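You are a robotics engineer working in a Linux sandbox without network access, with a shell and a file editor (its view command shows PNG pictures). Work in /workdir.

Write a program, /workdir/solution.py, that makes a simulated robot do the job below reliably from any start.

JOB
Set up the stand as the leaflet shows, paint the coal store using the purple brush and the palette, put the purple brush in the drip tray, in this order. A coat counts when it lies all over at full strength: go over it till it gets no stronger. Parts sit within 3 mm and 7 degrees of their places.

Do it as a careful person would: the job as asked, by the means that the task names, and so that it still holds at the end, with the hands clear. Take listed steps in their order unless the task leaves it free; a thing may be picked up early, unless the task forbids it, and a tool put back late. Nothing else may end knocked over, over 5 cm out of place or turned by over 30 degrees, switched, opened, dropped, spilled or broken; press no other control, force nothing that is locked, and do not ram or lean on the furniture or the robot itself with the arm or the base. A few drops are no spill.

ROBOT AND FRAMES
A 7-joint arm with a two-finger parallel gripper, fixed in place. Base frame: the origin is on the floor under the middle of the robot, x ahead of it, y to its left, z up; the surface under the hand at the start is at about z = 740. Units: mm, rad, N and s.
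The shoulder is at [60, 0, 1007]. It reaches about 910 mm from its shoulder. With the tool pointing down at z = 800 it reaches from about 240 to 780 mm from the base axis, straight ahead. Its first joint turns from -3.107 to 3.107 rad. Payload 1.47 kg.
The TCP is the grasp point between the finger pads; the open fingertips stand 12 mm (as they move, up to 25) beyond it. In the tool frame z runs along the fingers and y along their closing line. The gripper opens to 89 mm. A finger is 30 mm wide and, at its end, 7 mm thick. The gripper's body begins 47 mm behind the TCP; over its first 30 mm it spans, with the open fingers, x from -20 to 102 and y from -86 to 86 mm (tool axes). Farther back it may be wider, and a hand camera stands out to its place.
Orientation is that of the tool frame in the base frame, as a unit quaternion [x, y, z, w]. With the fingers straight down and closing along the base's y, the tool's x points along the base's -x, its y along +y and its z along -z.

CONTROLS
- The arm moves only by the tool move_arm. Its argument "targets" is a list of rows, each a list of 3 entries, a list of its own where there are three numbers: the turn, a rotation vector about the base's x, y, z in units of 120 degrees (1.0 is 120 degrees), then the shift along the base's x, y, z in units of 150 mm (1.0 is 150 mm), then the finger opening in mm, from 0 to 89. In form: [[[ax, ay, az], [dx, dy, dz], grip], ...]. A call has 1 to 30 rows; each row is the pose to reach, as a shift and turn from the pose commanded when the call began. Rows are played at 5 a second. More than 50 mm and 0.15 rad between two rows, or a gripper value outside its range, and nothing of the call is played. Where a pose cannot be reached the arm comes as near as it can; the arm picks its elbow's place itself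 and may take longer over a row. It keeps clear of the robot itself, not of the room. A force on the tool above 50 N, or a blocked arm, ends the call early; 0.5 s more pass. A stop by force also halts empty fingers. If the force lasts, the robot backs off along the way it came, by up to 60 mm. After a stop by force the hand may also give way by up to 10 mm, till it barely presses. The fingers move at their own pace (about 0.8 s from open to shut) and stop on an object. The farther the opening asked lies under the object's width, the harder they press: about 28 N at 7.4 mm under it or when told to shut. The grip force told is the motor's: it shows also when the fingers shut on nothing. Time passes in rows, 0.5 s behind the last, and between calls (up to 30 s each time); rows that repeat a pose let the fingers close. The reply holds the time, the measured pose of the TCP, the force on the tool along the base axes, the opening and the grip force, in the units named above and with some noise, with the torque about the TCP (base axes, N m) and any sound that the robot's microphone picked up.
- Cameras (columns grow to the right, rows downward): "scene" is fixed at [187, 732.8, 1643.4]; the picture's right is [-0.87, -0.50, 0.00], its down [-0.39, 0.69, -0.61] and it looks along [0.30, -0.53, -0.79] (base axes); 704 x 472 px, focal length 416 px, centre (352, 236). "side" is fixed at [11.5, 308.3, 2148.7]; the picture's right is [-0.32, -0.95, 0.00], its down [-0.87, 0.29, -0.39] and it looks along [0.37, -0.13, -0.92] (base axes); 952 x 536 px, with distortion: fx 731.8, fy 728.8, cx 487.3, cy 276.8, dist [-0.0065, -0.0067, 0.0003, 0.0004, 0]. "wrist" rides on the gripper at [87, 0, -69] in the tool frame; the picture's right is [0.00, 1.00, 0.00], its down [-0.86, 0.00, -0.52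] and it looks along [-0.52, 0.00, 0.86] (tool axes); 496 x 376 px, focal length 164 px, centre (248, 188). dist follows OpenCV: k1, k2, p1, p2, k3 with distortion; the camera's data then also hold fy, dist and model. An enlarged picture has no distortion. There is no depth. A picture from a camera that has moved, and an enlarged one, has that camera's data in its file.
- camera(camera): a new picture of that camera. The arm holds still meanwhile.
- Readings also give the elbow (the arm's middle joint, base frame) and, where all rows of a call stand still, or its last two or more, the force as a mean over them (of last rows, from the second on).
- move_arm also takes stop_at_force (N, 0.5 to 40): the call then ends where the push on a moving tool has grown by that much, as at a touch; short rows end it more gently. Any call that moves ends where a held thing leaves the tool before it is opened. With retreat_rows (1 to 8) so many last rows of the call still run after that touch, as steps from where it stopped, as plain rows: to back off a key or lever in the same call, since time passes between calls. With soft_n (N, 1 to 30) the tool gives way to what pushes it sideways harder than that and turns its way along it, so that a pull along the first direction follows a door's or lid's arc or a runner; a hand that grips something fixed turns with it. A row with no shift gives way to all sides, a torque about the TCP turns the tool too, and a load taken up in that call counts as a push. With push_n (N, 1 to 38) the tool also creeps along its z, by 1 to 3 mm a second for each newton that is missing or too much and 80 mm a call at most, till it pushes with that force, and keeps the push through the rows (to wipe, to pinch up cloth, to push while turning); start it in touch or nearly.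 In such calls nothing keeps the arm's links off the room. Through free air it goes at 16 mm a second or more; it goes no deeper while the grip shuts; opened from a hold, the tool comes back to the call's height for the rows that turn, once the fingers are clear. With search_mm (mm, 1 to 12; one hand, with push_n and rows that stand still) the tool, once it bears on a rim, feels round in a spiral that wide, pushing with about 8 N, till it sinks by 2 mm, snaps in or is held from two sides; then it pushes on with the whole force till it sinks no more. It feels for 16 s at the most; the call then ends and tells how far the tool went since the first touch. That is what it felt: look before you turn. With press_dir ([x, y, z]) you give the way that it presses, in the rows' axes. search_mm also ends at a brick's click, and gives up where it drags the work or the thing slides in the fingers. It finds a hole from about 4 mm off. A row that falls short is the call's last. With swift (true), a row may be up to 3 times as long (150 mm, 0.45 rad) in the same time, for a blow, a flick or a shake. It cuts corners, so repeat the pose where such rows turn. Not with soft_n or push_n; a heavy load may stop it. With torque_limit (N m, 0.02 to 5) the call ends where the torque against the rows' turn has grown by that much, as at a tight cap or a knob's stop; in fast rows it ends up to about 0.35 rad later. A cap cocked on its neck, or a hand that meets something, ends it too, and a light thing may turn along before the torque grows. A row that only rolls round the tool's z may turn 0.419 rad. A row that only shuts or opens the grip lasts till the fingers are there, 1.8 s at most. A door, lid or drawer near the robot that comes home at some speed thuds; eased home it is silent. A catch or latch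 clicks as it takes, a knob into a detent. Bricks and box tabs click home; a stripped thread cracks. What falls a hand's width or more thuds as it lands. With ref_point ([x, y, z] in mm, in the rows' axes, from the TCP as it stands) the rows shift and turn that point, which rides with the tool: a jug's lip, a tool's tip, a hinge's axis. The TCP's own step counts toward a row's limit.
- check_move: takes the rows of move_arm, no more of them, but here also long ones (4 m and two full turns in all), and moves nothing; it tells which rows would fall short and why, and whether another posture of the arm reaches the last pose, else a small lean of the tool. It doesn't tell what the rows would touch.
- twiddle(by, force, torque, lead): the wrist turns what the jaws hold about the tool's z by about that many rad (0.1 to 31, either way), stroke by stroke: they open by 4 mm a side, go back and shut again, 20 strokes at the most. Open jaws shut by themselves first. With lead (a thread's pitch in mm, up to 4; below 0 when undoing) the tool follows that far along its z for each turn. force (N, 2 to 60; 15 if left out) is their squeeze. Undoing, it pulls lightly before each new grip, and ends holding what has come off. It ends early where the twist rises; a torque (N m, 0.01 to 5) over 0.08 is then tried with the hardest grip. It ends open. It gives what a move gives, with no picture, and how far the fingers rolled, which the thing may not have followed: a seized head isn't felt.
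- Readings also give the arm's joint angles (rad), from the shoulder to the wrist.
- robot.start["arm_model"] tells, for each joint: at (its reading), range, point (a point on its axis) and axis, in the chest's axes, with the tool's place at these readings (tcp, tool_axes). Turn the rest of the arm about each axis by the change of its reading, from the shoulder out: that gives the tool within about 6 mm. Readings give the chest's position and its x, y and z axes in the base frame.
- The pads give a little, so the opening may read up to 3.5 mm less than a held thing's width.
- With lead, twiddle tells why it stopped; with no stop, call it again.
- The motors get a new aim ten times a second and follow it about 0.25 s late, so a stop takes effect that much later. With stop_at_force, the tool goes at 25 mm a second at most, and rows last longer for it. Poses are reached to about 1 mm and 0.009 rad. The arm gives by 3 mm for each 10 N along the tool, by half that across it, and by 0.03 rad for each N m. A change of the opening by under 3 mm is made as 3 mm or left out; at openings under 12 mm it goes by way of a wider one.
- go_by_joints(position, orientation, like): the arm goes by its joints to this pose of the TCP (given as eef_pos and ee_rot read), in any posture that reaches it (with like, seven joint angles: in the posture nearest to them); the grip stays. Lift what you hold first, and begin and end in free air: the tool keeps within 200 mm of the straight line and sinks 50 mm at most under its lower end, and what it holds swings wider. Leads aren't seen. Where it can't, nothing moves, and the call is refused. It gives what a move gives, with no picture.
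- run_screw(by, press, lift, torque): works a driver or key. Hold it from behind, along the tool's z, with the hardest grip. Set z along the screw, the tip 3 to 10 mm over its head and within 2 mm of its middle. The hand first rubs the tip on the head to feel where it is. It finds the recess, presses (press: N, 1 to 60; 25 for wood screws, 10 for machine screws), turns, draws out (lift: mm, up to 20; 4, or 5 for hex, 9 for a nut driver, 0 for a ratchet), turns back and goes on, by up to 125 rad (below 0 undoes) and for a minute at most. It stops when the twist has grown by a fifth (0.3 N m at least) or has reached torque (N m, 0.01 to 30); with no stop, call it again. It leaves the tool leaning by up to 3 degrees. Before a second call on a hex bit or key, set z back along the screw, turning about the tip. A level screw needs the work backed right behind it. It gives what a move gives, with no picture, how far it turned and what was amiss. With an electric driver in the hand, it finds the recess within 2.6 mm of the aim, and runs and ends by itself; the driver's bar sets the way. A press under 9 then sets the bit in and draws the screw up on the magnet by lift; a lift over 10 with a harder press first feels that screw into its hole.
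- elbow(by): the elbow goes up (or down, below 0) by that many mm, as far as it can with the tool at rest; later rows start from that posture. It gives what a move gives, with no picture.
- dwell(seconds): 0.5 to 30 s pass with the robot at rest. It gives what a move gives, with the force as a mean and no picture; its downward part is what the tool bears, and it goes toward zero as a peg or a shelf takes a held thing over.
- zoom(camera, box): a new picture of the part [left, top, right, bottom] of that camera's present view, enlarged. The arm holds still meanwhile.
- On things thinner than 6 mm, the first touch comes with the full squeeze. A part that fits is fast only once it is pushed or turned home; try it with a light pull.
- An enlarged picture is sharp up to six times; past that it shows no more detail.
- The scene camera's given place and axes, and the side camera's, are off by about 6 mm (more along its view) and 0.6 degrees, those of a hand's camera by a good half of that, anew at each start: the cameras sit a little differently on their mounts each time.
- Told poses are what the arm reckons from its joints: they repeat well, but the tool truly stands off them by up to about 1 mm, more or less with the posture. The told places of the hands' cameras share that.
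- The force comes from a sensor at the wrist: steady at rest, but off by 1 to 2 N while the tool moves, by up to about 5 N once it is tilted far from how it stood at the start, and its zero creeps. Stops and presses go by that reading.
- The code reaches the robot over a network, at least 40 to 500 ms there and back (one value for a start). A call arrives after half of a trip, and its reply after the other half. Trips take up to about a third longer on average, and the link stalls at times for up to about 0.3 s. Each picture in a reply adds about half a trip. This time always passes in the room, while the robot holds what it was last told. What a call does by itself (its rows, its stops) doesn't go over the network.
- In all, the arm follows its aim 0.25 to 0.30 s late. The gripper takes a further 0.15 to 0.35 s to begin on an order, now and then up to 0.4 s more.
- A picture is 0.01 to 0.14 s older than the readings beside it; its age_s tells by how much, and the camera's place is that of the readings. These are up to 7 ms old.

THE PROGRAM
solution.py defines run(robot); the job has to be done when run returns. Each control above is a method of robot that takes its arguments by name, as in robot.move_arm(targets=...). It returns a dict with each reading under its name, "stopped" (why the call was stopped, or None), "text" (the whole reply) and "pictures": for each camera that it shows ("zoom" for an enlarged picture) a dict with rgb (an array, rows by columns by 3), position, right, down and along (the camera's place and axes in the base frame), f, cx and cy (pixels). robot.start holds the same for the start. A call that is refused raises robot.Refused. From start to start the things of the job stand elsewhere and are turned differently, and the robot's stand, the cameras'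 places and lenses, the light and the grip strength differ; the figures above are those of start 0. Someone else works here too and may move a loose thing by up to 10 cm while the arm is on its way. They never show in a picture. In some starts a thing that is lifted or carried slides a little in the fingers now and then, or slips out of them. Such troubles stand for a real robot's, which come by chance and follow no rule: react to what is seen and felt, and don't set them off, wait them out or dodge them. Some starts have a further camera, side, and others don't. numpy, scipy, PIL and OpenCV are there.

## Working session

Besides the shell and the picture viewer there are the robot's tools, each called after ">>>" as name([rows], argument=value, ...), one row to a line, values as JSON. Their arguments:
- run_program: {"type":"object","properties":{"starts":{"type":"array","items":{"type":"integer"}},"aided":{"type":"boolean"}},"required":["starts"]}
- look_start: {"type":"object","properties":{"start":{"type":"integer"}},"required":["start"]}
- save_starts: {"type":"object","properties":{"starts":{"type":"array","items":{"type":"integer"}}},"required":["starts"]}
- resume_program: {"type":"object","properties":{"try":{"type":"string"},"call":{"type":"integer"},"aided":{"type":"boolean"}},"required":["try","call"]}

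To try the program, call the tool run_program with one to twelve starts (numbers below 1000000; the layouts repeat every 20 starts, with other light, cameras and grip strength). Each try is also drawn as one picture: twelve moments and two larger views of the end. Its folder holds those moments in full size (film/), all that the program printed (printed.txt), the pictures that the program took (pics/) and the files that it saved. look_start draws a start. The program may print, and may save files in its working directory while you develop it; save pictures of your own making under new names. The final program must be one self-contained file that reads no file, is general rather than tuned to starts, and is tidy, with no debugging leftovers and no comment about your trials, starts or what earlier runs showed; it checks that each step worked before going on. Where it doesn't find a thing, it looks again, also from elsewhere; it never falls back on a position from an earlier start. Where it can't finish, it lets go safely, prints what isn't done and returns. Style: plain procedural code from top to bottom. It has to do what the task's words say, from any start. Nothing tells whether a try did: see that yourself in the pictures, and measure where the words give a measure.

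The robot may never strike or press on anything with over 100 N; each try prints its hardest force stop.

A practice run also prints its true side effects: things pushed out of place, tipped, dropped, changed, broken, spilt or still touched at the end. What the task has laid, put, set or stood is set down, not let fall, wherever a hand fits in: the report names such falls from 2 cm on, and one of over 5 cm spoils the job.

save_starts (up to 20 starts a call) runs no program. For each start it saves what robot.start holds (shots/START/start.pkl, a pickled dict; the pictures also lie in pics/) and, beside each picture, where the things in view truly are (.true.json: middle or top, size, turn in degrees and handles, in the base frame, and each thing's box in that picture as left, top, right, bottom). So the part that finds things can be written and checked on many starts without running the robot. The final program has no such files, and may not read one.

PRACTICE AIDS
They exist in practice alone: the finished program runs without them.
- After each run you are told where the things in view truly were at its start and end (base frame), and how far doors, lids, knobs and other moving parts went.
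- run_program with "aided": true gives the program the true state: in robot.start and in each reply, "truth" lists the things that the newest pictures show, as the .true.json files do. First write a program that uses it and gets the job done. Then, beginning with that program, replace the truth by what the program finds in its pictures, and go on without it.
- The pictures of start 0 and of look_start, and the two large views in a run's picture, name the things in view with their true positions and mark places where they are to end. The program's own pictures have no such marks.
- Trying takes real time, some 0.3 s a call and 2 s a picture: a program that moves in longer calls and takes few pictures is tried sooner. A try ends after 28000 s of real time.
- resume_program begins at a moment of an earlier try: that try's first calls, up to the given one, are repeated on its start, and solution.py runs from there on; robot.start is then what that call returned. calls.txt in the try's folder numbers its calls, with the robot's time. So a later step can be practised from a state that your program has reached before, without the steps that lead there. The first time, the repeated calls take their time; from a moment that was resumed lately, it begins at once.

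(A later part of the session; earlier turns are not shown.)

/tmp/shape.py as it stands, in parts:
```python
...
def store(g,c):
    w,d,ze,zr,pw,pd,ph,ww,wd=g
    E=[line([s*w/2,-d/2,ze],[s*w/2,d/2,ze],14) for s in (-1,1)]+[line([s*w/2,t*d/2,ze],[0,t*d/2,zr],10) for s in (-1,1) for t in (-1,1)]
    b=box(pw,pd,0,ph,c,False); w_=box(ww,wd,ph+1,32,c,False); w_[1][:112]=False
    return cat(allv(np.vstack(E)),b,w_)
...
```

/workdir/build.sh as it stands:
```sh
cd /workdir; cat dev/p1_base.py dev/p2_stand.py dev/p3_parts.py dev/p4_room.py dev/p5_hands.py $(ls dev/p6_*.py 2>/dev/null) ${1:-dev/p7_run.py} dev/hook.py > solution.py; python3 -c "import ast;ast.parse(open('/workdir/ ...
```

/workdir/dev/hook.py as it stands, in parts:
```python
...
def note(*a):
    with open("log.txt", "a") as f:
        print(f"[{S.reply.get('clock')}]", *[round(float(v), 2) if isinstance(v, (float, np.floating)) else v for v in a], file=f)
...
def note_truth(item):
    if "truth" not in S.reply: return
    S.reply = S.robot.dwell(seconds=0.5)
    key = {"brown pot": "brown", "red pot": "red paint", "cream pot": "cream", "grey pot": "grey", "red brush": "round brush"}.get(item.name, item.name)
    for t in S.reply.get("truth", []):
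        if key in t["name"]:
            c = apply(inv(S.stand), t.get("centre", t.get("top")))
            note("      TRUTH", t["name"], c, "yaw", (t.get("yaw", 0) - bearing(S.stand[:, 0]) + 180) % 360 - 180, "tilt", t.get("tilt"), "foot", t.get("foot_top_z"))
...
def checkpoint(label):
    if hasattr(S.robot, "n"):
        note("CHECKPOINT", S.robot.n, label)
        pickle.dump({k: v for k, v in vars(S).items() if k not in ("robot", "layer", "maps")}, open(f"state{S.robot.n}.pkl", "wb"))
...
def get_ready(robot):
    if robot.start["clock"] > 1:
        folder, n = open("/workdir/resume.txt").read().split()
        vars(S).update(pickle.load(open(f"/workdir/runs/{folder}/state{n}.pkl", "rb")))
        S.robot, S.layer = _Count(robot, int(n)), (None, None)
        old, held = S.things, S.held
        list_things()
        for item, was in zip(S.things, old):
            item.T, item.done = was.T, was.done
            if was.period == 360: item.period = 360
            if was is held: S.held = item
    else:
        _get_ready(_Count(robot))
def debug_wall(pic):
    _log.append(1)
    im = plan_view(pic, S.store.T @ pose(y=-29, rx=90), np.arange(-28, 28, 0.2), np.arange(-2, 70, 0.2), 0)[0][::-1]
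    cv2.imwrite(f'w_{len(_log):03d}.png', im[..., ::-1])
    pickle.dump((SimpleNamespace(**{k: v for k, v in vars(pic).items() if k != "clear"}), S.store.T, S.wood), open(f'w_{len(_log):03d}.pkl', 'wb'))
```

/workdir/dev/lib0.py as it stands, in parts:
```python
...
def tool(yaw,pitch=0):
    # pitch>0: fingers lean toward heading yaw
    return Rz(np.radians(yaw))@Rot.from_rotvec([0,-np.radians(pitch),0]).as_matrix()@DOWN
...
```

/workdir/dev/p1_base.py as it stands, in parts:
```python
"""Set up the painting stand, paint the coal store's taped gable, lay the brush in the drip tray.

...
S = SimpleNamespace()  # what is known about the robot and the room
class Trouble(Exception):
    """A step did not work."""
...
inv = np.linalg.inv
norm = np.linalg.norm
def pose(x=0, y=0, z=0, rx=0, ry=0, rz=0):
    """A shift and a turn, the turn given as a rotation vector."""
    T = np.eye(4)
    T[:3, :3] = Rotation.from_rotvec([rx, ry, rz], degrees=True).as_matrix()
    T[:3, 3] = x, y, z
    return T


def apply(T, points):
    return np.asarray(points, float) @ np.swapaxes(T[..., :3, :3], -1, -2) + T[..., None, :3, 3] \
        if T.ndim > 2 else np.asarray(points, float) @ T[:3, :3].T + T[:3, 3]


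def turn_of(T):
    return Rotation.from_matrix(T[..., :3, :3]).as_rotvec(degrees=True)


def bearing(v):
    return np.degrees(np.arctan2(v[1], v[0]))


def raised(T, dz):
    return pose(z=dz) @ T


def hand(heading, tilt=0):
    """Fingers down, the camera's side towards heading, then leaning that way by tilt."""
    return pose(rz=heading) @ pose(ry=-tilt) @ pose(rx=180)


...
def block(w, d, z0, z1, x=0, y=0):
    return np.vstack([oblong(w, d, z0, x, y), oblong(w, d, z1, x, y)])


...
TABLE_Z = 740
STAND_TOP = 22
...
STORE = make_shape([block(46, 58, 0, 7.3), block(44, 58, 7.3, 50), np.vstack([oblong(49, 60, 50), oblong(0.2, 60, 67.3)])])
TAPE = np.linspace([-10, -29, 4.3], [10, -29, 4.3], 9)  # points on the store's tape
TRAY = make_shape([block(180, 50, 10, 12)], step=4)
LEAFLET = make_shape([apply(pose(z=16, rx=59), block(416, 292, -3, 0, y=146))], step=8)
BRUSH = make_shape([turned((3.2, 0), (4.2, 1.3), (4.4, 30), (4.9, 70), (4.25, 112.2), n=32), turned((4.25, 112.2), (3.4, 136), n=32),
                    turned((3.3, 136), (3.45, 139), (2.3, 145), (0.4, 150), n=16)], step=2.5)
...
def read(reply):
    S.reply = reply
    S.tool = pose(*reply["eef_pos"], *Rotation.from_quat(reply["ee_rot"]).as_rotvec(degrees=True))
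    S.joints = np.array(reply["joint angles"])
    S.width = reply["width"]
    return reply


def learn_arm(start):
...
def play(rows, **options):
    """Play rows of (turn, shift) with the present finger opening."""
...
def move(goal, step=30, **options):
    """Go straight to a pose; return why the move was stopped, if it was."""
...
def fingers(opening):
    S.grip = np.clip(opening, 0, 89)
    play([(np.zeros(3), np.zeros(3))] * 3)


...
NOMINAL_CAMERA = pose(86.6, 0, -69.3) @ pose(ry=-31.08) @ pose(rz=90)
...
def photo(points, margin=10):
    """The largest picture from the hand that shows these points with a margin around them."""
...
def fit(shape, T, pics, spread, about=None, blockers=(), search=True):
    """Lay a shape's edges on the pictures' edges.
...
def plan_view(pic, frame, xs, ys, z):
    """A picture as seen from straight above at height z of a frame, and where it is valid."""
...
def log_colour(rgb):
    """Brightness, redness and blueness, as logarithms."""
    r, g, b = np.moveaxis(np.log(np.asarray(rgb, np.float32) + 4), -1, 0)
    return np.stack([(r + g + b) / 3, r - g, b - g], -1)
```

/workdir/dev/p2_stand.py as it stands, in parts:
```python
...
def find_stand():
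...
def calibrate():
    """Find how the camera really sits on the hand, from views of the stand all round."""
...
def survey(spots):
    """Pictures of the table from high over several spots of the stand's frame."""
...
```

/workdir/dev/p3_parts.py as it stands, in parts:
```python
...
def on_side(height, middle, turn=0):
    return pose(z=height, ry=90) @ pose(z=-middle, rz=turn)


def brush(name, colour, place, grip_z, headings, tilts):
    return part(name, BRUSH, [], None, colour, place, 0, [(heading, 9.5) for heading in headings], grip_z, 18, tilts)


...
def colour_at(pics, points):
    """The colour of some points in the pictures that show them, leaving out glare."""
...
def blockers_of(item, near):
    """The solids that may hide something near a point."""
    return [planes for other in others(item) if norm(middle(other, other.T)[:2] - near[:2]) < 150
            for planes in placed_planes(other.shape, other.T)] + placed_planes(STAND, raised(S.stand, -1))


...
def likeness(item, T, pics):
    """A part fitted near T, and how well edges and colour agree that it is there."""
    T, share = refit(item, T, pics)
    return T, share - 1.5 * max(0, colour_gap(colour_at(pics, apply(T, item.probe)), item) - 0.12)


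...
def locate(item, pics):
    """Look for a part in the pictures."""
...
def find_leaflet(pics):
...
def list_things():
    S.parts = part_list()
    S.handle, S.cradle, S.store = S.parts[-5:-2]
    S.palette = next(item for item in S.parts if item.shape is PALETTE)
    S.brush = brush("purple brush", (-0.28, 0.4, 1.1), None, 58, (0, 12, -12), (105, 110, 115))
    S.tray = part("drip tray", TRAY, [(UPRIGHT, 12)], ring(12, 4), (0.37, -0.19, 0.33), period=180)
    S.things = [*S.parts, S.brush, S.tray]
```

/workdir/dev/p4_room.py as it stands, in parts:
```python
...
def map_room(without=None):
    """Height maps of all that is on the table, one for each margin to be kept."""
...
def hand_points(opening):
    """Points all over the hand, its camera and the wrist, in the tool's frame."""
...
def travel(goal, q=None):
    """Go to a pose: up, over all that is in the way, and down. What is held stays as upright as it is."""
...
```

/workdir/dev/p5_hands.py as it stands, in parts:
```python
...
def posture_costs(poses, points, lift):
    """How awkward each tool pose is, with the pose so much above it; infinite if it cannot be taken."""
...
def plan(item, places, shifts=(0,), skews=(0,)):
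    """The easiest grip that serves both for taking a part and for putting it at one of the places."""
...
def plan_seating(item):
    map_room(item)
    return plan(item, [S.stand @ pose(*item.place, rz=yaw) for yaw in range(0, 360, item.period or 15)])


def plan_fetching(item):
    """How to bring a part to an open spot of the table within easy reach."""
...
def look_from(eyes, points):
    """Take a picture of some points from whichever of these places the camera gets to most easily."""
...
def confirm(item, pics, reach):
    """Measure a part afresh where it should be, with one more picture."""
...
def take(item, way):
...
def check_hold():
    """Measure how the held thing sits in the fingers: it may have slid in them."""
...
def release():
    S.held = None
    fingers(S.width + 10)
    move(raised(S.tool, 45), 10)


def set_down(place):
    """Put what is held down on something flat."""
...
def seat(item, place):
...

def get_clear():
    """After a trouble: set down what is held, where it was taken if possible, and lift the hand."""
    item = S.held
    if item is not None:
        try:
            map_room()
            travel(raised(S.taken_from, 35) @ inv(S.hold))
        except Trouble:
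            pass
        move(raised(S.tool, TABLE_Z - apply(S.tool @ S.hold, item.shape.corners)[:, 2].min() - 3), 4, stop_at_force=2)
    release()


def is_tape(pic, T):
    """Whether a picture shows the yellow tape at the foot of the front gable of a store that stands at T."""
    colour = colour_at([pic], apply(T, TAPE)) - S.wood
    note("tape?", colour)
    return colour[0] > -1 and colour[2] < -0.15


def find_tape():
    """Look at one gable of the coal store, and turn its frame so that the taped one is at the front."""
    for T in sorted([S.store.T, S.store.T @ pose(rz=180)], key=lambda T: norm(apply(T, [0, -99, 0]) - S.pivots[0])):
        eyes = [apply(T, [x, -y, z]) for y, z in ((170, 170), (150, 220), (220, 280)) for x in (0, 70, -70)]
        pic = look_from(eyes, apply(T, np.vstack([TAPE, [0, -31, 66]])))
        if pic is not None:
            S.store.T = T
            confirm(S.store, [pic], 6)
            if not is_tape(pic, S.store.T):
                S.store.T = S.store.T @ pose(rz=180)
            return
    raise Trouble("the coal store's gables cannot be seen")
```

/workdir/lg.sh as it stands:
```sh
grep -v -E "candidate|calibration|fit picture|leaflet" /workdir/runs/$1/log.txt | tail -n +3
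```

View /workdir/tmp_m.png

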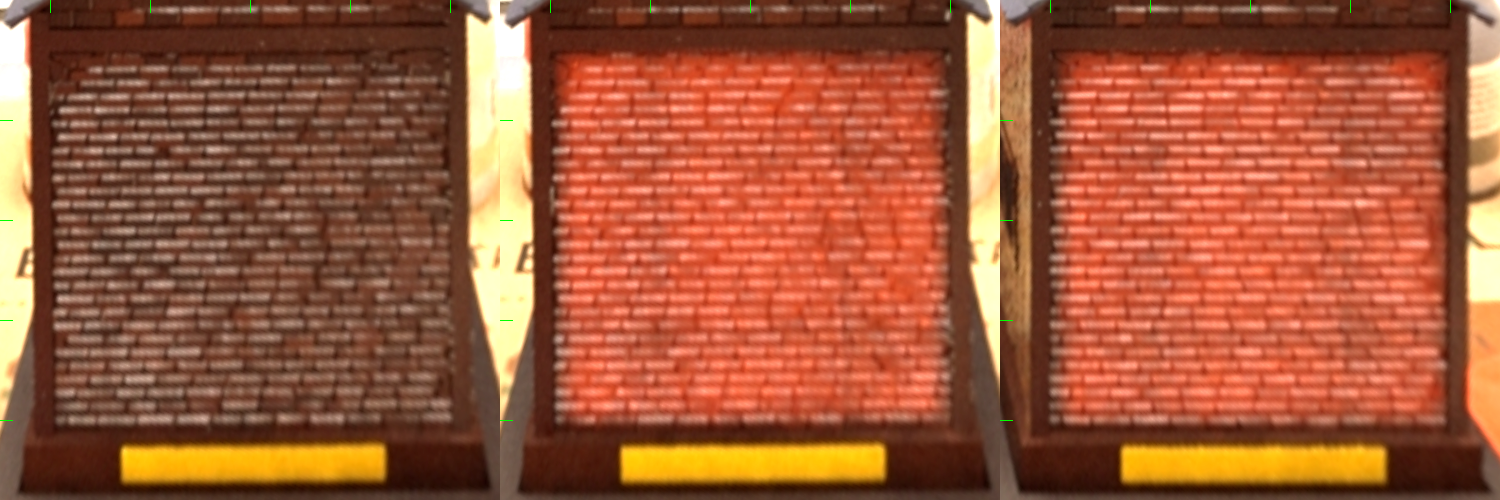

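```bash
cd /workdir; cat > dev/p6_paint.py <<'EOF'

# ---------------------------------------------------------------- painting

PAINT_TOP = 18  # of the paint on the palette
TRAY_FLOOR = 4
WALL = pose(y=-29, rx=90)  # in the store's frame: x to the right, y up, z out of the taped gable
STROKES = (42, 32.5, 23, 13.5)  # their heights on the gable


def brush_pose(frame, tip, heading, pitch):
    """The brush with its tip at a point of a frame, pointing along heading and down by pitch."""
    return frame @ pose(*tip, rz=heading) @ pose(ry=90 + pitch) @ pose(z=-150)


def on_wall(x, z, depth):
    return brush_pose(S.store.T, apply(WALL, [x, z, -depth]), 90, 15)


def easiest(places, lift):
    """Of several places for the held thing, the one that is easiest for the arm."""
    costs = posture_costs(np.array(places) @ inv(S.hold), hand_points(int(S.width)), lift) + 0.05 * np.arange(len(places))
    note("easiest", costs)
    if np.isinf(costs.min()):
        raise Trouble(f"the {S.held.name} cannot be brought there")
    return places[costs.argmin()]


def take_brush():
    if S.held is None:
        map_room(S.brush)
        take(S.brush, plan(S.brush, [on_wall(0, min(STROKES), 0)]))
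        move(raised(S.tool, 50))
        check_hold()


def bristles_are_red():
    points = apply(S.tool @ S.hold, block(1, 3, 140, 146))
    colour = colour_at([photo(points, 25)], points) - S.wood
    note("bristles", colour)
    return colour[1] > 0.4


def load_brush():
    """Touch the paint on the palette till the bristles are red."""
    map_room()
    back = bearing((inv(S.palette.T) @ S.stand)[:, 1])
    place = easiest([brush_pose(S.palette.T, (0, 0, PAINT_TOP), back + turn, pitch) for pitch in (45, 35) for turn in (0, 10)], 30)
    travel(raised(place, 20) @ inv(S.hold))
    for deeper in (1, 3, 5):
        check_hold()
        move(raised(place, 5) @ inv(S.hold), 10, stop_at_force=2)
        st = move(raised(place, -deeper) @ inv(S.hold), 0.4, stop_at_force=1)
        note('dip', st and st[:20], apply(inv(S.palette.T) @ S.tool @ S.hold, [0, 0, 150]), S.reply['wrist_force'])
        move(raised(place, 20) @ inv(S.hold))
        if bristles_are_red():
            return
    raise Trouble("the brush takes no paint")


def stroke(z, depth):
    """Brush across the gable and back at one height, ending the way that turns the store straight."""
    travel(on_wall(0, z, -20) @ inv(S.hold))
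    check_hold()
    end = np.copysign(16, bearing((inv(S.stand) @ S.store.T)[:, 0]))
    across = np.r_[np.linspace(0, -end, 9), -end, np.linspace(-end, end, 17), end, np.linspace(end, 0, 9)]
    course = [(0, -10), (0, -5), (0, -2), (0, -0.5), *[(x, depth) for x in across], (0, -5), (0, -20), (0, -20)]
    for k in range(0, len(course), 30):
        stopped = play([(np.zeros(3), (on_wall(x, z, d) @ inv(S.hold) - S.tool)[:3, 3]) for x, d in course[k:k + 30]])
        if stopped:
            raise Trouble(stopped)


def wall_redness():
    """Measure where the store stands and, always from the same place, how red each square of the gable is."""
    if S.view is None:
        pic = look_at_gable(S.store.T)
        S.view = S.tool
    else:
        map_room()
        travel(S.view)
        pic = photo(apply(S.store.T, GABLE), 15)
    T = S.store.T
    S.store.T, share = fit(STORE, T, [pic], (1.5, 1.5, 0.5, 0.3, 0.3, 3), blockers=blockers_of(S.store, T[:3, 3]))
    note('store', share, (inv(T) @ S.store.T)[:3, 3], turn_of(inv(T) @ S.store.T))
    note_truth(S.store)
    if share < 0.35:
        raise Trouble("the coal store is no longer in its place")
    image = plan_view(pic, S.store.T @ WALL, np.arange(-17, 17, 0.25), np.arange(11, 45, 0.25), 0)[0]
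    debug_wall(pic)
    return log_colour(cv2.resize(image.astype(np.float32), (5, 5), interpolation=cv2.INTER_AREA))[..., 1]


def paint():
    """Give the gable coat after coat, till it is red all over and gets no stronger."""
    take_brush()
    redness, depth = wall_redness(), 1.2
    if S.bare is None:
        S.bare = redness
    for _ in range(5):
        for z in STROKES:
            load_brush()
            stroke(z, depth)
        before, redness = redness, wall_redness()
        coat = redness - S.bare
        note("coat", np.median(coat), coat.min(), "gain", (redness - before).max(), "\n", coat[::-1])
        if coat.min() < max(0.12, 0.7 * np.median(coat)):
            depth += 0.5
        elif (redness - before).max() < 0.15 * np.median(coat):
            S.painted = True
            return
    raise Trouble("the coat does not come to full strength")


def lay_brush():
    """Lay the purple brush in the middle of the drip tray."""
    def place():
        map_room(S.tray)
        return easiest([S.tray.T @ pose(rz=turn) @ on_side(TRAY_FLOOR + 10, 75) for turn in (0, 180)], 70)

    take_brush()
    goal = raised(place(), 70)
    map_room()
    travel(goal @ inv(S.hold))
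    check_hold()
    confirm(S.tray, [], 8)
    set_down(raised(place(), -5))
    confirm(S.brush, [], 5)
    S.brush.done = (abs(apply(inv(S.tray.T) @ S.brush.T, [[0, 0, 0], [0, 0, 150]])) < [86, 21, 13]).all()
    note("in tray", apply(inv(S.tray.T) @ S.brush.T, [[0, 0, 0], [0, 0, 150]]))
    if not S.brush.done:
        raise Trouble("the purple brush does not lie in the tray")
EOF
python3 - <<'EOF'
import re
p='/workdir/dev/p1_base.py'; s=open(p).read()
s=s.replace("TAPE = np.linspace([-10, -29, 4.3], [10, -29, 4.3], 9)  # points on the store's tape\n",
"TAPE = np.linspace([-10, -29, 5.5], [10, -29, 5.5], 9)  # points on the store's tape\nGABLE = np.vstack([TAPE, [[-22, -29, 47], [22, -29, 47], [0, -31, 66]]])\n")
open(p,'w').write(s)
p='/workdir/dev/p5_hands.py'; s=open(p).read()
i=s.index("def find_tape():")
s=s[:i]+'''def look_at_gable(T):
    """A picture of the front gable of a store that stands at T."""
    eyes = [apply(T, [x, -y, z]) for y, z in ((150, 110), (160, 150), (170, 190), (150, 220), (220, 280)) for x in (0, 60, -60)]
    pic = look_from(eyes, apply(T, GABLE))
    if pic is None:
        raise Trouble("the coal store's gable cannot be seen")
    return pic


def find_tape():
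    """Look at one gable of the coal store, and turn its frame so that the taped one is at the front."""
    near, far = sorted([S.store.T, S.store.T @ pose(rz=180)], key=lambda T: norm(apply(T, [0, -99, 0]) - S.pivots[0]))
    try:
        pic, S.store.T = look_at_gable(near), near
    except Trouble:
        pic, S.store.T = look_at_gable(far), far
    confirm(S.store, [pic], 6)
    if not is_tape(pic, S.store.T):
        S.store.T = S.store.T @ pose(rz=180)
'''
s=s.replace('''def get_clear():
    """After a trouble: set down what is held, where it was taken if possible, and lift the hand."""''','''def get_clear():
    """Set down what is held, where it was taken if possible, and lift the hand."""''')
s=s.replace("    fingers(S.width + 10)\n","    fingers(S.width + 8)\n")
open(p,'w').write(s)
EOF
cat > dev/p7_run.py <<'EOF'

# ---------------------------------------------------------------- the job

SURVEY = (-300, -120), (-200, 60), (-70, -130), (70, 60), (200, -120), (300, 40)


def get_ready(robot):
    S.robot, S.mount, S.grip, S.held, S.looks = robot, NOMINAL_CAMERA, 89, None, 0
    S.view, S.bare, S.painted = None, None, False
    read(robot.start)
    learn_arm(robot.start)
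    list_things()
    find_stand()
    near = calibrate()
    pics = survey(SURVEY)
    S.wood = colour_at(pics, apply(S.stand, np.linspace([-140, -72, STAND_TOP], [140, -72, STAND_TOP])))
    find_leaflet(pics + near)
    for item in S.things:
        locate(item, pics)
    S.rack = [apply(inv(S.stand) @ item.T, block(32, 64, z - 5, z + 5, 11)) for item in S.things for z in (33, 102)
              if item.shape is BRUSH and item.T is not None]


def look_again():
    """Survey the table from other places than before, and find what is not where it was."""
    S.looks += 1
    move(raised(S.tool, max(0, TABLE_Z + 260 - S.tool[2, 3])))
    if S.held is None:
        fingers(89)
    pics = survey(np.add(SURVEY, apply(pose(rz=140 * S.looks), [45, 0, 0])[:2]))
    for item in S.things:
        if item.T is not None and not item.done and item.shape is not BRUSH and likeness(item, item.T, pics)[1] < 0.42:
            item.T = None
    for item in S.things:
        if item.T is None and item is not S.held:
            locate(item, pics)


def put_in_place(item):
    if item is S.store:
        find_tape()
    way = plan_seating(item)
    if way.cost > 6:
        detour = plan_fetching(item)
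        if detour.cost + 3 < way.cost:
            take(item, detour)
            set_down(detour.place)
            confirm(item, [], 9)
            way = plan_seating(item)
    take(item, way)
    seat(item, way.place)
    if item is S.store and not is_tape(look_at_gable(item.T), item.T):
        item.done = False
        raise Trouble("the taped gable is not at the front")


def persist(step, *needed):
    """Do a step with the things that it needs, and try again after troubles."""
    for attempt in range(5):
        try:
            for item in needed:
                if item.T is None and item is not S.held:
                    look_again()
                    if item.T is None:
                        raise Trouble(f"the {item.name} was not found")
            return step()
        except Trouble as trouble:
            note("TROUBLE", trouble)
            if attempt == 4:
                raise
            if S.held is not S.brush:
                get_clear()


def run(robot):
    try:
        get_ready(robot)
        for item in S.parts:
            if not item.done:
                checkpoint(item.name)
                persist(lambda: put_in_place(item), item)
        checkpoint("painting")
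        if not S.painted:
            persist(paint, S.brush)
        checkpoint("tray")
        persist(lay_brush, S.brush, S.tray)
    except Trouble as trouble:
        get_clear()
        left = [f"put the {item.name} in place" for item in S.parts if not item.done]
        left += ["paint the gable"] * (not S.painted) + ["lay the purple brush in the tray"] * (not S.brush.done)
        print(f"Stopped, as {trouble}. Not done: {', '.join(left)}.")
        note("GAVE UP", trouble)
    move(raised(S.tool, max(0, TABLE_Z + 280 - S.tool[2, 3])))
EOF
python3 - <<'EOF'
p='/workdir/dev/hook.py'; s=open(p).read()
s=s.replace("        vars(S).update(pickle","        S.view, S.bare, S.painted = None, None, False\n        vars(S).update(pickle")
open(p,'w').write(s)
EOF
sh build.sh; echo "018_start0 317" > resume.txt
```

```text
(no output)
```

>>> resume_program(try="018_start0", call=317, aided=true)

```text
start 0: the program ran to its end; ended at 838 s after 115 calls; force stops 0; side effects: none; picture: runs/023_start0/film.png
truly, at the start (base frame, mm): stubby brown paint pot middle [581.0, 538.0, 775.0], turned 29.0 degrees; stubby red paint pot middle [674.0, 560.0, 775.0], turned 60.0 degrees; stubby cream paint pot middle [500.0, 540.0, 775.0], turned 64.0 degrees; stubby grey paint pot middle [415.0, 519.0, 775.0], turned -157.0 degrees; thimble cup middle [434.0, 32.0, 753.0], turned -80.0 degrees; thimble cup middle [375.0, 25.0, 753.0], turned 15.0 degrees; brush washing beaker middle [389.0, 586.0, 764.0], turned -92.0 degrees; dabbing sponge middle [617.0, 459.0, 755.0], turned -121.0 degrees; wooden painting handle middle [374.0, -47.0, 768.0], turned -36.0 degrees; model cradle middle [597.0, 45.0, 747.0], turned 151.0 degrees; coal store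 middle [668.0, -45.0, 774.0], turned 0.0 degrees; palette middle [480.0, -59.0, 749.0], turned -62.0 degrees; red round brush middle [432.0, 372.0, 756.0], turned 1.0 degrees; red round brush middle [474.0, 372.0, 756.0], turned 1.0 degrees; purple brush middle [474.0, 166.0, 756.0], turned 1.0 degrees; drip tray top [407.0, 164.0, 744.0], turned -90.0 degrees
truly, at the end (base frame, mm): stubby brown paint pot middle [641.0, 355.0, 783.0], turned 29.0 degrees; stubby red paint pot middle [642.0, 295.0, 783.0], turned 120.0 degrees; stubby cream paint pot middle [642.0, 235.0, 783.0], turned 94.0 degrees; stubby grey paint pot middle [642.0, 175.0, 783.0], turned -171.0 degrees; thimble cup middle [536.0, 391.0, 767.0], turned 10.0 degrees; thimble cup middle [582.0, 391.0, 767.0], turned 15.0 degrees; brush washing beaker middle [560.0, 327.0, 776.0], turned -122.0 degrees; dabbing sponge middle [642.0, 400.0, 769.0], turned -90.0 degrees; model cradle middle [548.0, 265.0, 800.0], turned -92.0 degrees; coal store middle [549.0, 265.0, 837.0], turned -92.0 degrees; palette middle [560.0, 203.0, 765.0], turned 90.0 degrees; red round brush middle [544.0, 135.0, 819.0], turned 86.0 degrees; red round brush middle [600.0, 135.0, 819.0], turned 133.0 degrees; purple brush middle [406.0, 165.0, 749.0], turned -2.0 degrees; drip tray top [405.0, 164.0, 744.0], turned -89.0 degrees; drip tray middle [405.0, 164.0, 746.0], turned -89.0 degrees
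```

```bash
cd /workdir; sh lg.sh 023_start0 | grep -v -E "travel|easiest|hold" | cut -c1-170; cat runs/023_start0/printed.txt | tail
```

```text
[569.8] confirm purple brush 0.52 [-0.3   0.39  0.56] [-0.82 -0.02  0.  ]
[573.3] confirm purple brush 0.59 [-0.31 -0.14  0.02] [-0.01 -0.11  0.  ]
[577.0] gripped 9.6 28.3 [0.4, 0.2, -0.2]
[591.4] store 0.73 [-0.39  0.13  0.26] [ 0.09 -0.16 -0.56]
[592.6]       TRUTH coal store [  0.58 -42.4   97.25] yaw -0.03 tilt 0 foot [803.0, 871.0]
[606.2] dip stopped in row 13: t [ 0.37 -0.44 19.78] [-0.2, 0.5, 0.2]
[607.1] bristles [-1.16  0.8  -0.35]
[631.2] dip stopped in row 11: t [-0.38 -0.02 19.69] [0.0, 0.3, -0.1]
[632.2] bristles [-1.3   0.82 -0.41]
[655.8] dip stopped in row 10: t [-1.03 -0.32 19.8 ] [-0.3, 0.0, -0.2]
[656.8] bristles [-1.28  0.82 -0.43]
[679.3] dip stopped in row 9: th [ 0.07 -0.07 19.93] [0.7, 0.1, 0.0]
[680.3] bristles [-1.12  0.8  -0.32]
[701.6] store 0.74 [ 0.36 -0.04 -0.05] [ 0.06 -0.12 -0.47]
[702.8]       TRUTH coal store [  0.58 -42.4   97.25] yaw -1.03 tilt 0 foot [803.0, 871.0]
[702.8] coat 0.41 0.34 gain 0.47 
 [[0.38 0.42 0.44 0.41 0.45]
 [0.38 0.4  0.43 0.37 0.44]
 [0.47 0.41 0.45 0.39 0.4 ]
 [0.39 0.39 0.41 0.39 0.34]
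 [0.39 0.42 0.45 0.4  0.41]]
[716.8] dip stopped in row 15: t [-0.1  -0.89 19.69] [0.3, 0.2, -0.2]
[717.8] bristles [-1.25  0.82 -0.41]
[741.7] dip stopped in row 12: t [-0.24 -0.49 19.92] [-0.1, 0.4, 0.4]
[742.7] bristles [-1.16  0.82 -0.33]
[766.0] dip stopped in row 9: th [ 0.2  -0.08 19.92] [0.4, 0.4, -0.2]
[766.9] bristles [-1.13  0.82 -0.38]
[791.1] dip stopped in row 12: t [-0.05  0.26 19.88] [0.7, 0.4, 0.1]
[792.1] bristles [-1.26  0.82 -0.41]
[813.9] store 0.76 [-0.33 -0.07  0.08] [-0.01 -0.15 -1.83]
[815.1]       TRUTH coal store [  0.58 -42.4   97.25] yaw -2.03 tilt 0 foot [803.0, 871.0]
[815.1] coat 0.41 0.36 gain 0.05 
 [[0.42 0.45 0.47 0.4  0.43]
 [0.41 0.44 0.43 0.36 0.39]
 [0.47 0.46 0.45 0.39 0.4 ]
 [0.4  0.36 0.39 0.41 0.38]
 [0.41 0.42 0.41 0.39 0.38]]
[815.1] CHECKPOINT 421 tray
[826.9] confirm drip tray 0.77 [-0.05  0.23 -0.33] [ 0.    0.   -0.14]
[835.3] confirm purple brush 1.0 [ 0.    0.01 -0.91] [-0.07 -0.    0.  ]
[835.3] in tray [[-75.91   0.01   9.  ]
 [ 74.09   0.19   9.  ]]
```

View /workdir/runs/023_start0/film.png

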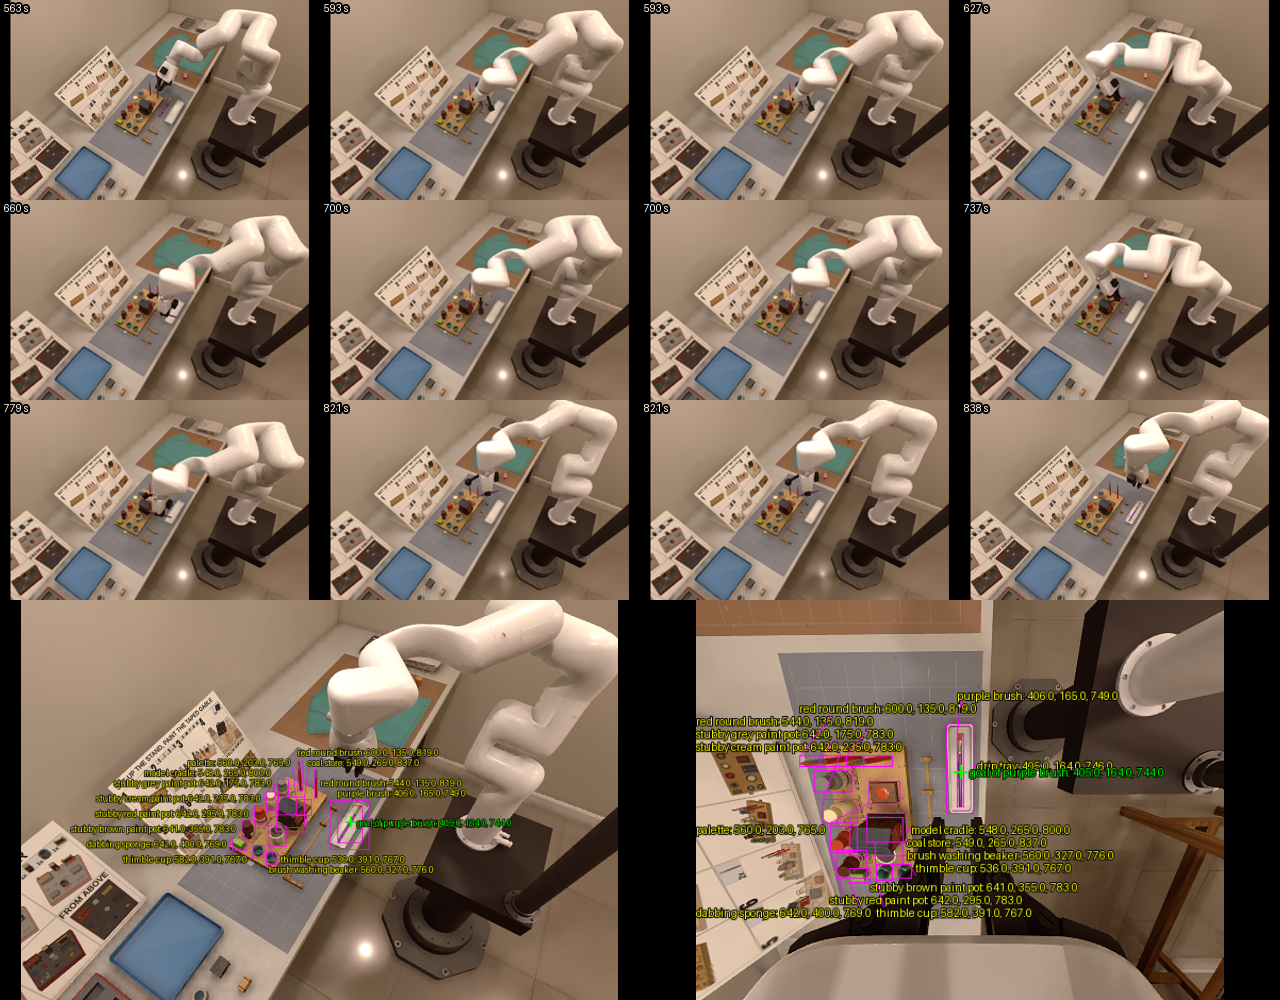

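```bash
cd /workdir; python3 - <<'EOF'
p='/workdir/dev/p6_paint.py'; s=open(p).read()
s=s.replace('''def on_wall(x, z, depth):
    return brush_pose(S.store.T, apply(WALL, [x, z, -depth]), 90, 15)
''','''def on_wall(x, z, depth):
    """The brush at the gable. Strokes run square to the stand, which keeps the store from turning."""
    foot = (inv(S.stand) @ S.store.T @ WALL)[:3, 3]
    return brush_pose(S.stand, foot + [x, depth, z], 90, 15)
''')
s=s.replace('''def stroke(z, depth):
    """Brush across the gable and back at one height, ending the way that turns the store straight."""''','''def stroke(z, end, depth):
    """Brush from the gable's middle to both its sides and back, at one height."""''')
s=s.replace('''    end = np.copysign(16, bearing((inv(S.stand) @ S.store.T)[:, 0]))
''','')
s=s.replace('''        for z in STROKES:
            load_brush()
            stroke(z, depth)''','''        for z, end in zip(STROKES, (16, -16, 16, -16)):
            load_brush()
            stroke(z, end, depth)''')
s=s.replace("elif (redness - before).max() < 0.15 * np.median(coat):","elif (redness - before).max() < 0.2 * np.median(coat):")
open(p,'w').write(s)
EOF
sh build.sh
```

```text
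(no output)
```

>>> run_program(starts=[1,3,5,11,15,18], aided=true)

```text
start 1: the program ran to its end; ended at 1014 s after 632 calls; force stops 0; side effects: none; picture: runs/024_start1/film.png
truly, at the start (base frame, mm): stubby brown paint pot middle [650.0, 268.0, 775.0], turned -124.0 degrees; stubby red paint pot middle [284.0, 281.0, 775.0], turned 112.0 degrees; stubby cream paint pot middle [319.0, 144.0, 775.0], turned -90.0 degrees; stubby grey paint pot middle [384.0, 419.0, 775.0], turned -91.0 degrees; thimble cup middle [647.0, -29.0, 753.0], turned -117.0 degrees; thimble cup middle [761.0, 19.0, 753.0], turned -8.0 degrees; brush washing beaker middle [365.0, 330.0, 764.0], turned 171.0 degrees; dabbing sponge middle [243.0, 229.0, 755.0], turned -38.0 degrees; wooden painting handle middle [645.0, 51.0, 768.0], turned 129.0 degrees; model cradle middle [838.0, 165.0, 747.0], turned 163.0 degrees; coal store middle [700.0, -71.0, 774.0], turned -141.0 degrees; palette middle [728.0, 88.0, 749.0], turned 170.0 degrees; red round brush middle [361.0, 180.0, 756.0], turned 46.0 degrees; red round brush middle [390.0, 209.0, 756.0], turned 46.0 degrees; purple brush middle [536.0, 64.0, 756.0], turned 46.0 degrees; drip tray top [506.0, 8.0, 744.0], turned -43.0 degrees
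truly, at the end (base frame, mm): stubby brown paint pot middle [521.0, 316.0, 783.0], turned 41.0 degrees; stubby red paint pot middle [564.0, 274.0, 783.0], turned 37.0 degrees; stubby cream paint pot middle [606.0, 231.0, 783.0], turned -120.0 degrees; stubby grey paint pot middle [649.0, 188.0, 783.0], turned -166.0 degrees; thimble cup middle [421.0, 266.0, 767.0], turned -56.0 degrees; thimble cup middle [453.0, 299.0, 767.0], turned 97.0 degrees; brush washing beaker middle [483.0, 239.0, 776.0], turned 96.0 degrees; dabbing sponge middle [490.0, 348.0, 769.0], turned 135.0 degrees; wooden painting handle middle [518.0, 186.0, 773.0], turned 138.0 degrees; model cradle middle [518.0, 186.0, 800.0], turned -43.0 degrees; coal store middle [518.0, 186.0, 837.0], turned 137.0 degrees; palette middle [570.0, 151.0, 765.0], turned 134.0 degrees; red round brush middle [361.0, 180.0, 756.0], turned 46.0 degrees; red round brush middle [390.0, 209.0, 756.0], turned 46.0 degrees; purple brush middle [536.0, 64.0, 756.0], turned 46.0 degrees; drip tray top [506.0, 8.0, 744.0], turned -43.0 degrees
Stopped, as the coal store was not found. Not done: put the coal store in place, put the red brush in place, put the red brush in place, paint the gable, lay the purple brush in the tray.

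start 3: the program ran to its end; ended at 1120 s after 680 calls; force stops 0; side effects: none; picture: runs/024_start3/film.png
truly, at the start (base frame, mm): stubby brown paint pot middle [168.0, 593.0, 775.0], turned -88.0 degrees; stubby red paint pot middle [277.0, 342.0, 775.0], turned 70.0 degrees; stubby cream paint pot middle [233.0, 538.0, 775.0], turned 135.0 degrees; stubby grey paint pot middle [150.0, 490.0, 775.0], turned 137.0 degrees; thimble cup middle [531.0, 148.0, 753.0], turned -62.0 degrees; thimble cup middle [650.0, 326.0, 753.0], turned 27.0 degrees; brush washing beaker middle [334.0, 624.0, 764.0], turned -27.0 degrees; dabbing sponge middle [379.0, 702.0, 755.0], turned 177.0 degrees; wooden painting handle middle [643.0, 171.0, 768.0], turned 139.0 degrees; model cradle middle [586.0, 257.0, 747.0], turned -152.0 degrees; coal store middle [710.0, 247.0, 774.0], turned -25.0 degrees; palette middle [573.0, 100.0, 749.0], turned -69.0 degrees; red round brush middle [290.0, 392.0, 756.0], turned 46.0 degrees; red round brush middle [320.0, 422.0, 756.0], turned 46.0 degrees; purple brush middle [465.0, 276.0, 756.0], turned 46.0 degrees; drip tray top [413.0, 239.0, 744.0], turned -45.0 degrees
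truly, at the end (base frame, mm): stubby brown paint pot middle [451.0, 528.0, 783.0], turned -103.0 degrees; stubby red paint pot middle [493.0, 486.0, 783.0], turned 145.0 degrees; stubby cream paint pot middle [535.0, 443.0, 783.0], turned 29.0 degrees; stubby grey paint pot middle [578.0, 401.0, 783.0], turned 32.0 degrees; thimble cup middle [382.0, 511.0, 767.0], turned 28.0 degrees; thimble cup middle [350.0, 479.0, 767.0], turned 132.0 degrees; brush washing beaker middle [412.0, 450.0, 776.0], turned -27.0 degrees; dabbing sponge middle [419.0, 560.0, 769.0], turned -45.0 degrees; wooden painting handle middle [448.0, 398.0, 773.0], turned -135.0 degrees; model cradle middle [448.0, 398.0, 800.0], turned 135.0 degrees; coal store middle [447.0, 398.0, 837.0], turned 135.0 degrees; palette middle [500.0, 362.0, 765.0], turned -45.0 degrees; red round brush middle [290.0, 392.0, 756.0], turned 46.0 degrees; red round brush middle [320.0, 422.0, 756.0], turned 46.0 degrees; purple brush middle [465.0, 276.0, 756.0], turned 46.0 degrees; drip tray top [413.0, 239.0, 744.0], turned -45.0 degrees
Stopped, as the coal store was not found. Not done: put the coal store in place, put the red brush in place, put the red brush in place, paint the gable, lay the purple brush in the tray.

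start 5: the program ran to its end; ended at 594 s after 449 calls; force stops 0; side effects: none; picture: runs/024_start5/film.png
truly, at the start (base frame, mm): stubby brown paint pot middle [359.0, 264.0, 775.0], turned -32.0 degrees; stubby red paint pot middle [605.0, 473.0, 775.0], turned 86.0 degrees; stubby cream paint pot middle [418.0, 550.0, 775.0], turned -34.0 degrees; stubby grey paint pot middle [319.0, 379.0, 775.0], turned -21.0 degrees; thimble cup middle [665.0, 107.0, 753.0], turned -17.0 degrees; thimble cup middle [887.0, 69.0, 753.0], turned 114.0 degrees; brush washing beaker middle [334.0, 473.0, 764.0], turned -27.0 degrees; dabbing sponge middle [401.0, 432.0, 755.0], turned 157.0 degrees; wooden painting handle middle [635.0, 407.0, 768.0], turned 13.0 degrees; model cradle middle [723.0, 168.0, 747.0], turned -121.0 degrees; coal store middle [633.0, -8.0, 774.0], turned -134.0 degrees; palette middle [748.0, 41.0, 749.0], turned -156.0 degrees; red round brush middle [396.0, 286.0, 756.0], turned 46.0 degrees; red round brush middle [426.0, 315.0, 756.0], turned 46.0 degrees; purple brush middle [571.0, 170.0, 756.0], turned 46.0 degrees; drip tray top [542.0, 111.0, 744.0], turned -49.0 degrees
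truly, at the end (base frame, mm): stubby brown paint pot middle [557.0, 422.0, 783.0], turned 103.0 degrees; stubby red paint pot middle [599.0, 379.0, 783.0], turned 116.0 degrees; stubby cream paint pot middle [641.0, 337.0, 783.0], turned 26.0 degrees; stubby grey paint pot middle [684.0, 295.0, 783.0], turned 174.0 degrees; thimble cup middle [488.0, 405.0, 767.0], turned 59.0 degrees; thimble cup middle [456.0, 373.0, 767.0], turned 10.0 degrees; brush washing beaker middle [353.0, 412.0, 762.0], turned -69.0 degrees; dabbing sponge middle [526.0, 454.0, 769.0], turned 135.0 degrees; wooden painting handle middle [635.0, 407.0, 768.0], turned 13.0 degrees; model cradle middle [723.0, 168.0, 747.0], turned -121.0 degrees; coal store middle [633.0, -8.0, 774.0], turned -134.0 degrees; palette middle [605.0, 257.0, 765.0], turned 135.0 degrees; red round brush middle [396.0, 286.0, 756.0], turned 46.0 degrees; red round brush middle [426.0, 315.0, 756.0], turned 46.0 degrees; purple brush middle [571.0, 170.0, 756.0], turned 46.0 degrees; drip tray top [542.0, 111.0, 744.0], turned -49.0 degrees
Stopped, as the beaker was not found. Not done: put the beaker in place, put the handle in place, put the cradle in place, put the coal store in place, put the red brush in place, put the red brush in place, paint the gable, lay the purple brush in the tray.

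start 11: the program ran to its end; ended at 229 s after 113 calls; force stops 0; side effects: none; picture: runs/024_start11/film.png
truly, at the start (base frame, mm): stubby brown paint pot middle [377.0, 597.0, 775.0], turned 80.0 degrees; stubby red paint pot middle [664.0, 595.0, 775.0], turned 73.0 degrees; stubby cream paint pot middle [293.0, 599.0, 775.0], turned -132.0 degrees; stubby grey paint pot middle [561.0, 570.0, 775.0], turned -135.0 degrees; thimble cup middle [584.0, 56.0, 753.0], turned -5.0 degrees; thimble cup middle [356.0, 141.0, 753.0], turned -95.0 degrees; brush washing beaker middle [270.0, 471.0, 764.0], turned 135.0 degrees; dabbing sponge middle [485.0, 637.0, 755.0], turned 30.0 degrees; wooden painting handle middle [634.0, 295.0, 768.0], turned 17.0 degrees; model cradle middle [461.0, 70.0, 747.0], turned 137.0 degrees; coal store middle [615.0, 130.0, 774.0], turned 62.0 degrees; palette middle [459.0, 178.0, 749.0], turned 123.0 degrees; red round brush middle [332.0, 472.0, 756.0], turned 1.0 degrees; red round brush middle [374.0, 472.0, 756.0], turned 1.0 degrees; purple brush middle [374.0, 266.0, 756.0], turned 1.0 degrees; drip tray top [306.0, 277.0, 744.0], turned -96.0 degrees
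truly, at the end (base frame, mm): stubby brown paint pot middle [541.0, 455.0, 783.0], turned 65.0 degrees; stubby red paint pot middle [664.0, 595.0, 775.0], turned 73.0 degrees; stubby cream paint pot middle [293.0, 599.0, 775.0], turned -132.0 degrees; stubby grey paint pot middle [563.0, 573.0, 775.0], turned -134.0 degrees; thimble cup middle [584.0, 56.0, 753.0], turned -5.0 degrees; thimble cup middle [356.0, 141.0, 753.0], turned -95.0 degrees; brush washing beaker middle [270.0, 471.0, 764.0], turned 135.0 degrees; dabbing sponge middle [485.0, 637.0, 755.0], turned 30.0 degrees; wooden painting handle middle [634.0, 295.0, 768.0], turned 17.0 degrees; model cradle middle [461.0, 70.0, 747.0], turned 137.0 degrees; coal store middle [615.0, 130.0, 774.0], turned 62.0 degrees; palette middle [459.0, 178.0, 749.0], turned 123.0 degrees; red round brush middle [332.0, 472.0, 756.0], turned 1.0 degrees; red round brush middle [374.0, 472.0, 756.0], turned 1.0 degrees; purple brush middle [374.0, 266.0, 756.0], turned 1.0 degrees; drip tray top [306.0, 277.0, 744.0], turned -96.0 degrees
Stopped, as the hand met something. Not done: put the red pot in place, put the cream pot in place, put the grey pot in place, put the sponge in place, put the thimble cup in place, put the thimble cup in place, put the palette in place, put the beaker in place, put the handle in place, put the cradle in place, put the coal store in place, put the red brush in place, put the red brush in place, paint the gable, lay the purple brush in the tray.

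start 15: the program ran to its end; ended at 444 s after 243 calls; force stops 0; side effects: none; picture: runs/024_start15/film.png
truly, at the start (base frame, mm): stubby brown paint pot middle [403.0, 288.0, 775.0], turned 139.0 degrees; stubby red paint pot middle [325.0, 371.0, 775.0], turned -42.0 degrees; stubby cream paint pot middle [394.0, 530.0, 775.0], turned -64.0 degrees; stubby grey paint pot middle [450.0, 492.0, 775.0], turned -168.0 degrees; thimble cup middle [788.0, 276.0, 753.0], turned 93.0 degrees; thimble cup middle [662.0, -10.0, 753.0], turned -15.0 degrees; brush washing beaker middle [436.0, 588.0, 764.0], turned -48.0 degrees; dabbing sponge middle [311.0, 473.0, 755.0], turned -66.0 degrees; wooden painting handle middle [696.0, 430.0, 768.0], turned 165.0 degrees; model cradle middle [794.0, 173.0, 747.0], turned -42.0 degrees; coal store middle [874.0, 334.0, 774.0], turned -35.0 degrees; palette middle [702.0, 65.0, 749.0], turned 110.0 degrees; red round brush middle [431.0, 321.0, 756.0], turned 46.0 degrees; red round brush middle [461.0, 351.0, 756.0], turned 46.0 degrees; purple brush middle [607.0, 205.0, 756.0], turned 46.0 degrees; drip tray top [541.0, 168.0, 744.0], turned -47.0 degrees
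truly, at the end (base frame, mm): stubby brown paint pot middle [592.0, 458.0, 783.0], turned 86.0 degrees; stubby red paint pot middle [634.0, 414.0, 783.0], turned -101.0 degrees; stubby cream paint pot middle [676.0, 373.0, 783.0], turned -94.0 degrees; stubby grey paint pot middle [719.0, 330.0, 783.0], turned 161.0 degrees; thimble cup middle [491.0, 408.0, 767.0], turned 22.0 degrees; thimble cup middle [524.0, 441.0, 767.0], turned 0.0 degrees; brush washing beaker middle [436.0, 588.0, 764.0], turned -48.0 degrees; dabbing sponge middle [561.0, 488.0, 769.0], turned 135.0 degrees; wooden painting handle middle [696.0, 430.0, 768.0], turned 165.0 degrees; model cradle middle [794.0, 173.0, 747.0], turned -42.0 degrees; coal store middle [874.0, 334.0, 774.0], turned -35.0 degrees; palette middle [702.0, 65.0, 749.0], turned 110.0 degrees; red round brush middle [431.0, 321.0, 756.0], turned 46.0 degrees; red round brush middle [461.0, 351.0, 756.0], turned 46.0 degrees; purple brush middle [607.0, 205.0, 756.0], turned 46.0 degrees; drip tray top [541.0, 168.0, 744.0], turned -47.0 degrees
Stopped, as there is no free way for the hand. Not done: put the thimble cup in place, put the palette in place, put the beaker in place, put the handle in place, put the cradle in place, put the coal store in place, put the red brush in place, put the red brush in place, paint the gable, lay the purple brush in the tray.

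start 18: the program ran to its end; ended at 906 s after 572 calls; force stops 0; side effects: none; picture: runs/024_start18/film.png
truly, at the start (base frame, mm): stubby brown paint pot middle [130.0, 414.0, 775.0], turned -132.0 degrees; stubby red paint pot middle [321.0, 509.0, 775.0], turned -162.0 degrees; stubby cream paint pot middle [265.0, 203.0, 775.0], turned 36.0 degrees; stubby grey paint pot middle [482.0, 611.0, 775.0], turned 34.0 degrees; thimble cup middle [667.0, 162.0, 753.0], turned 106.0 degrees; thimble cup middle [471.0, 17.0, 753.0], turned -108.0 degrees; brush washing beaker middle [221.0, 495.0, 764.0], turned -46.0 degrees; dabbing sponge middle [211.0, 391.0, 755.0], turned 119.0 degrees; wooden painting handle middle [597.0, 177.0, 768.0], turned -98.0 degrees; model cradle middle [644.0, 67.0, 747.0], turned -113.0 degrees; coal store middle [654.0, 259.0, 774.0], turned -148.0 degrees; palette middle [518.0, 70.0, 749.0], turned 161.0 degrees; red round brush middle [255.0, 286.0, 756.0], turned 46.0 degrees; red round brush middle [284.0, 315.0, 756.0], turned 46.0 degrees; purple brush middle [430.0, 170.0, 756.0], turned 46.0 degrees; drip tray top [389.0, 138.0, 744.0], turned -43.0 degrees
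truly, at the end (base frame, mm): stubby brown paint pot middle [415.0, 422.0, 783.0], turned -162.0 degrees; stubby red paint pot middle [457.0, 380.0, 783.0], turned 107.0 degrees; stubby cream paint pot middle [500.0, 337.0, 783.0], turned -69.0 degrees; stubby grey paint pot middle [542.0, 294.0, 783.0], turned -101.0 degrees; thimble cup middle [315.0, 373.0, 767.0], turned -148.0 degrees; thimble cup middle [347.0, 405.0, 767.0], turned -92.0 degrees; brush washing beaker middle [376.0, 344.0, 776.0], turned -91.0 degrees; dabbing sponge middle [383.0, 453.0, 769.0], turned 135.0 degrees; wooden painting handle middle [412.0, 292.0, 773.0], turned -133.0 degrees; model cradle middle [412.0, 292.0, 800.0], turned 137.0 degrees; coal store middle [412.0, 292.0, 839.0], turned 137.0 degrees; palette middle [464.0, 257.0, 765.0], turned 135.0 degrees; red round brush middle [255.0, 286.0, 756.0], turned 46.0 degrees; red round brush middle [284.0, 315.0, 756.0], turned 46.0 degrees; purple brush middle [430.0, 170.0, 756.0], turned 46.0 degrees; drip tray top [389.0, 138.0, 744.0], turned -43.0 degrees
Stopped, as the coal store was not found. Not done: put the coal store in place, put the red brush in place, put the red brush in place, paint the gable, lay the purple brush in the tray.
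```

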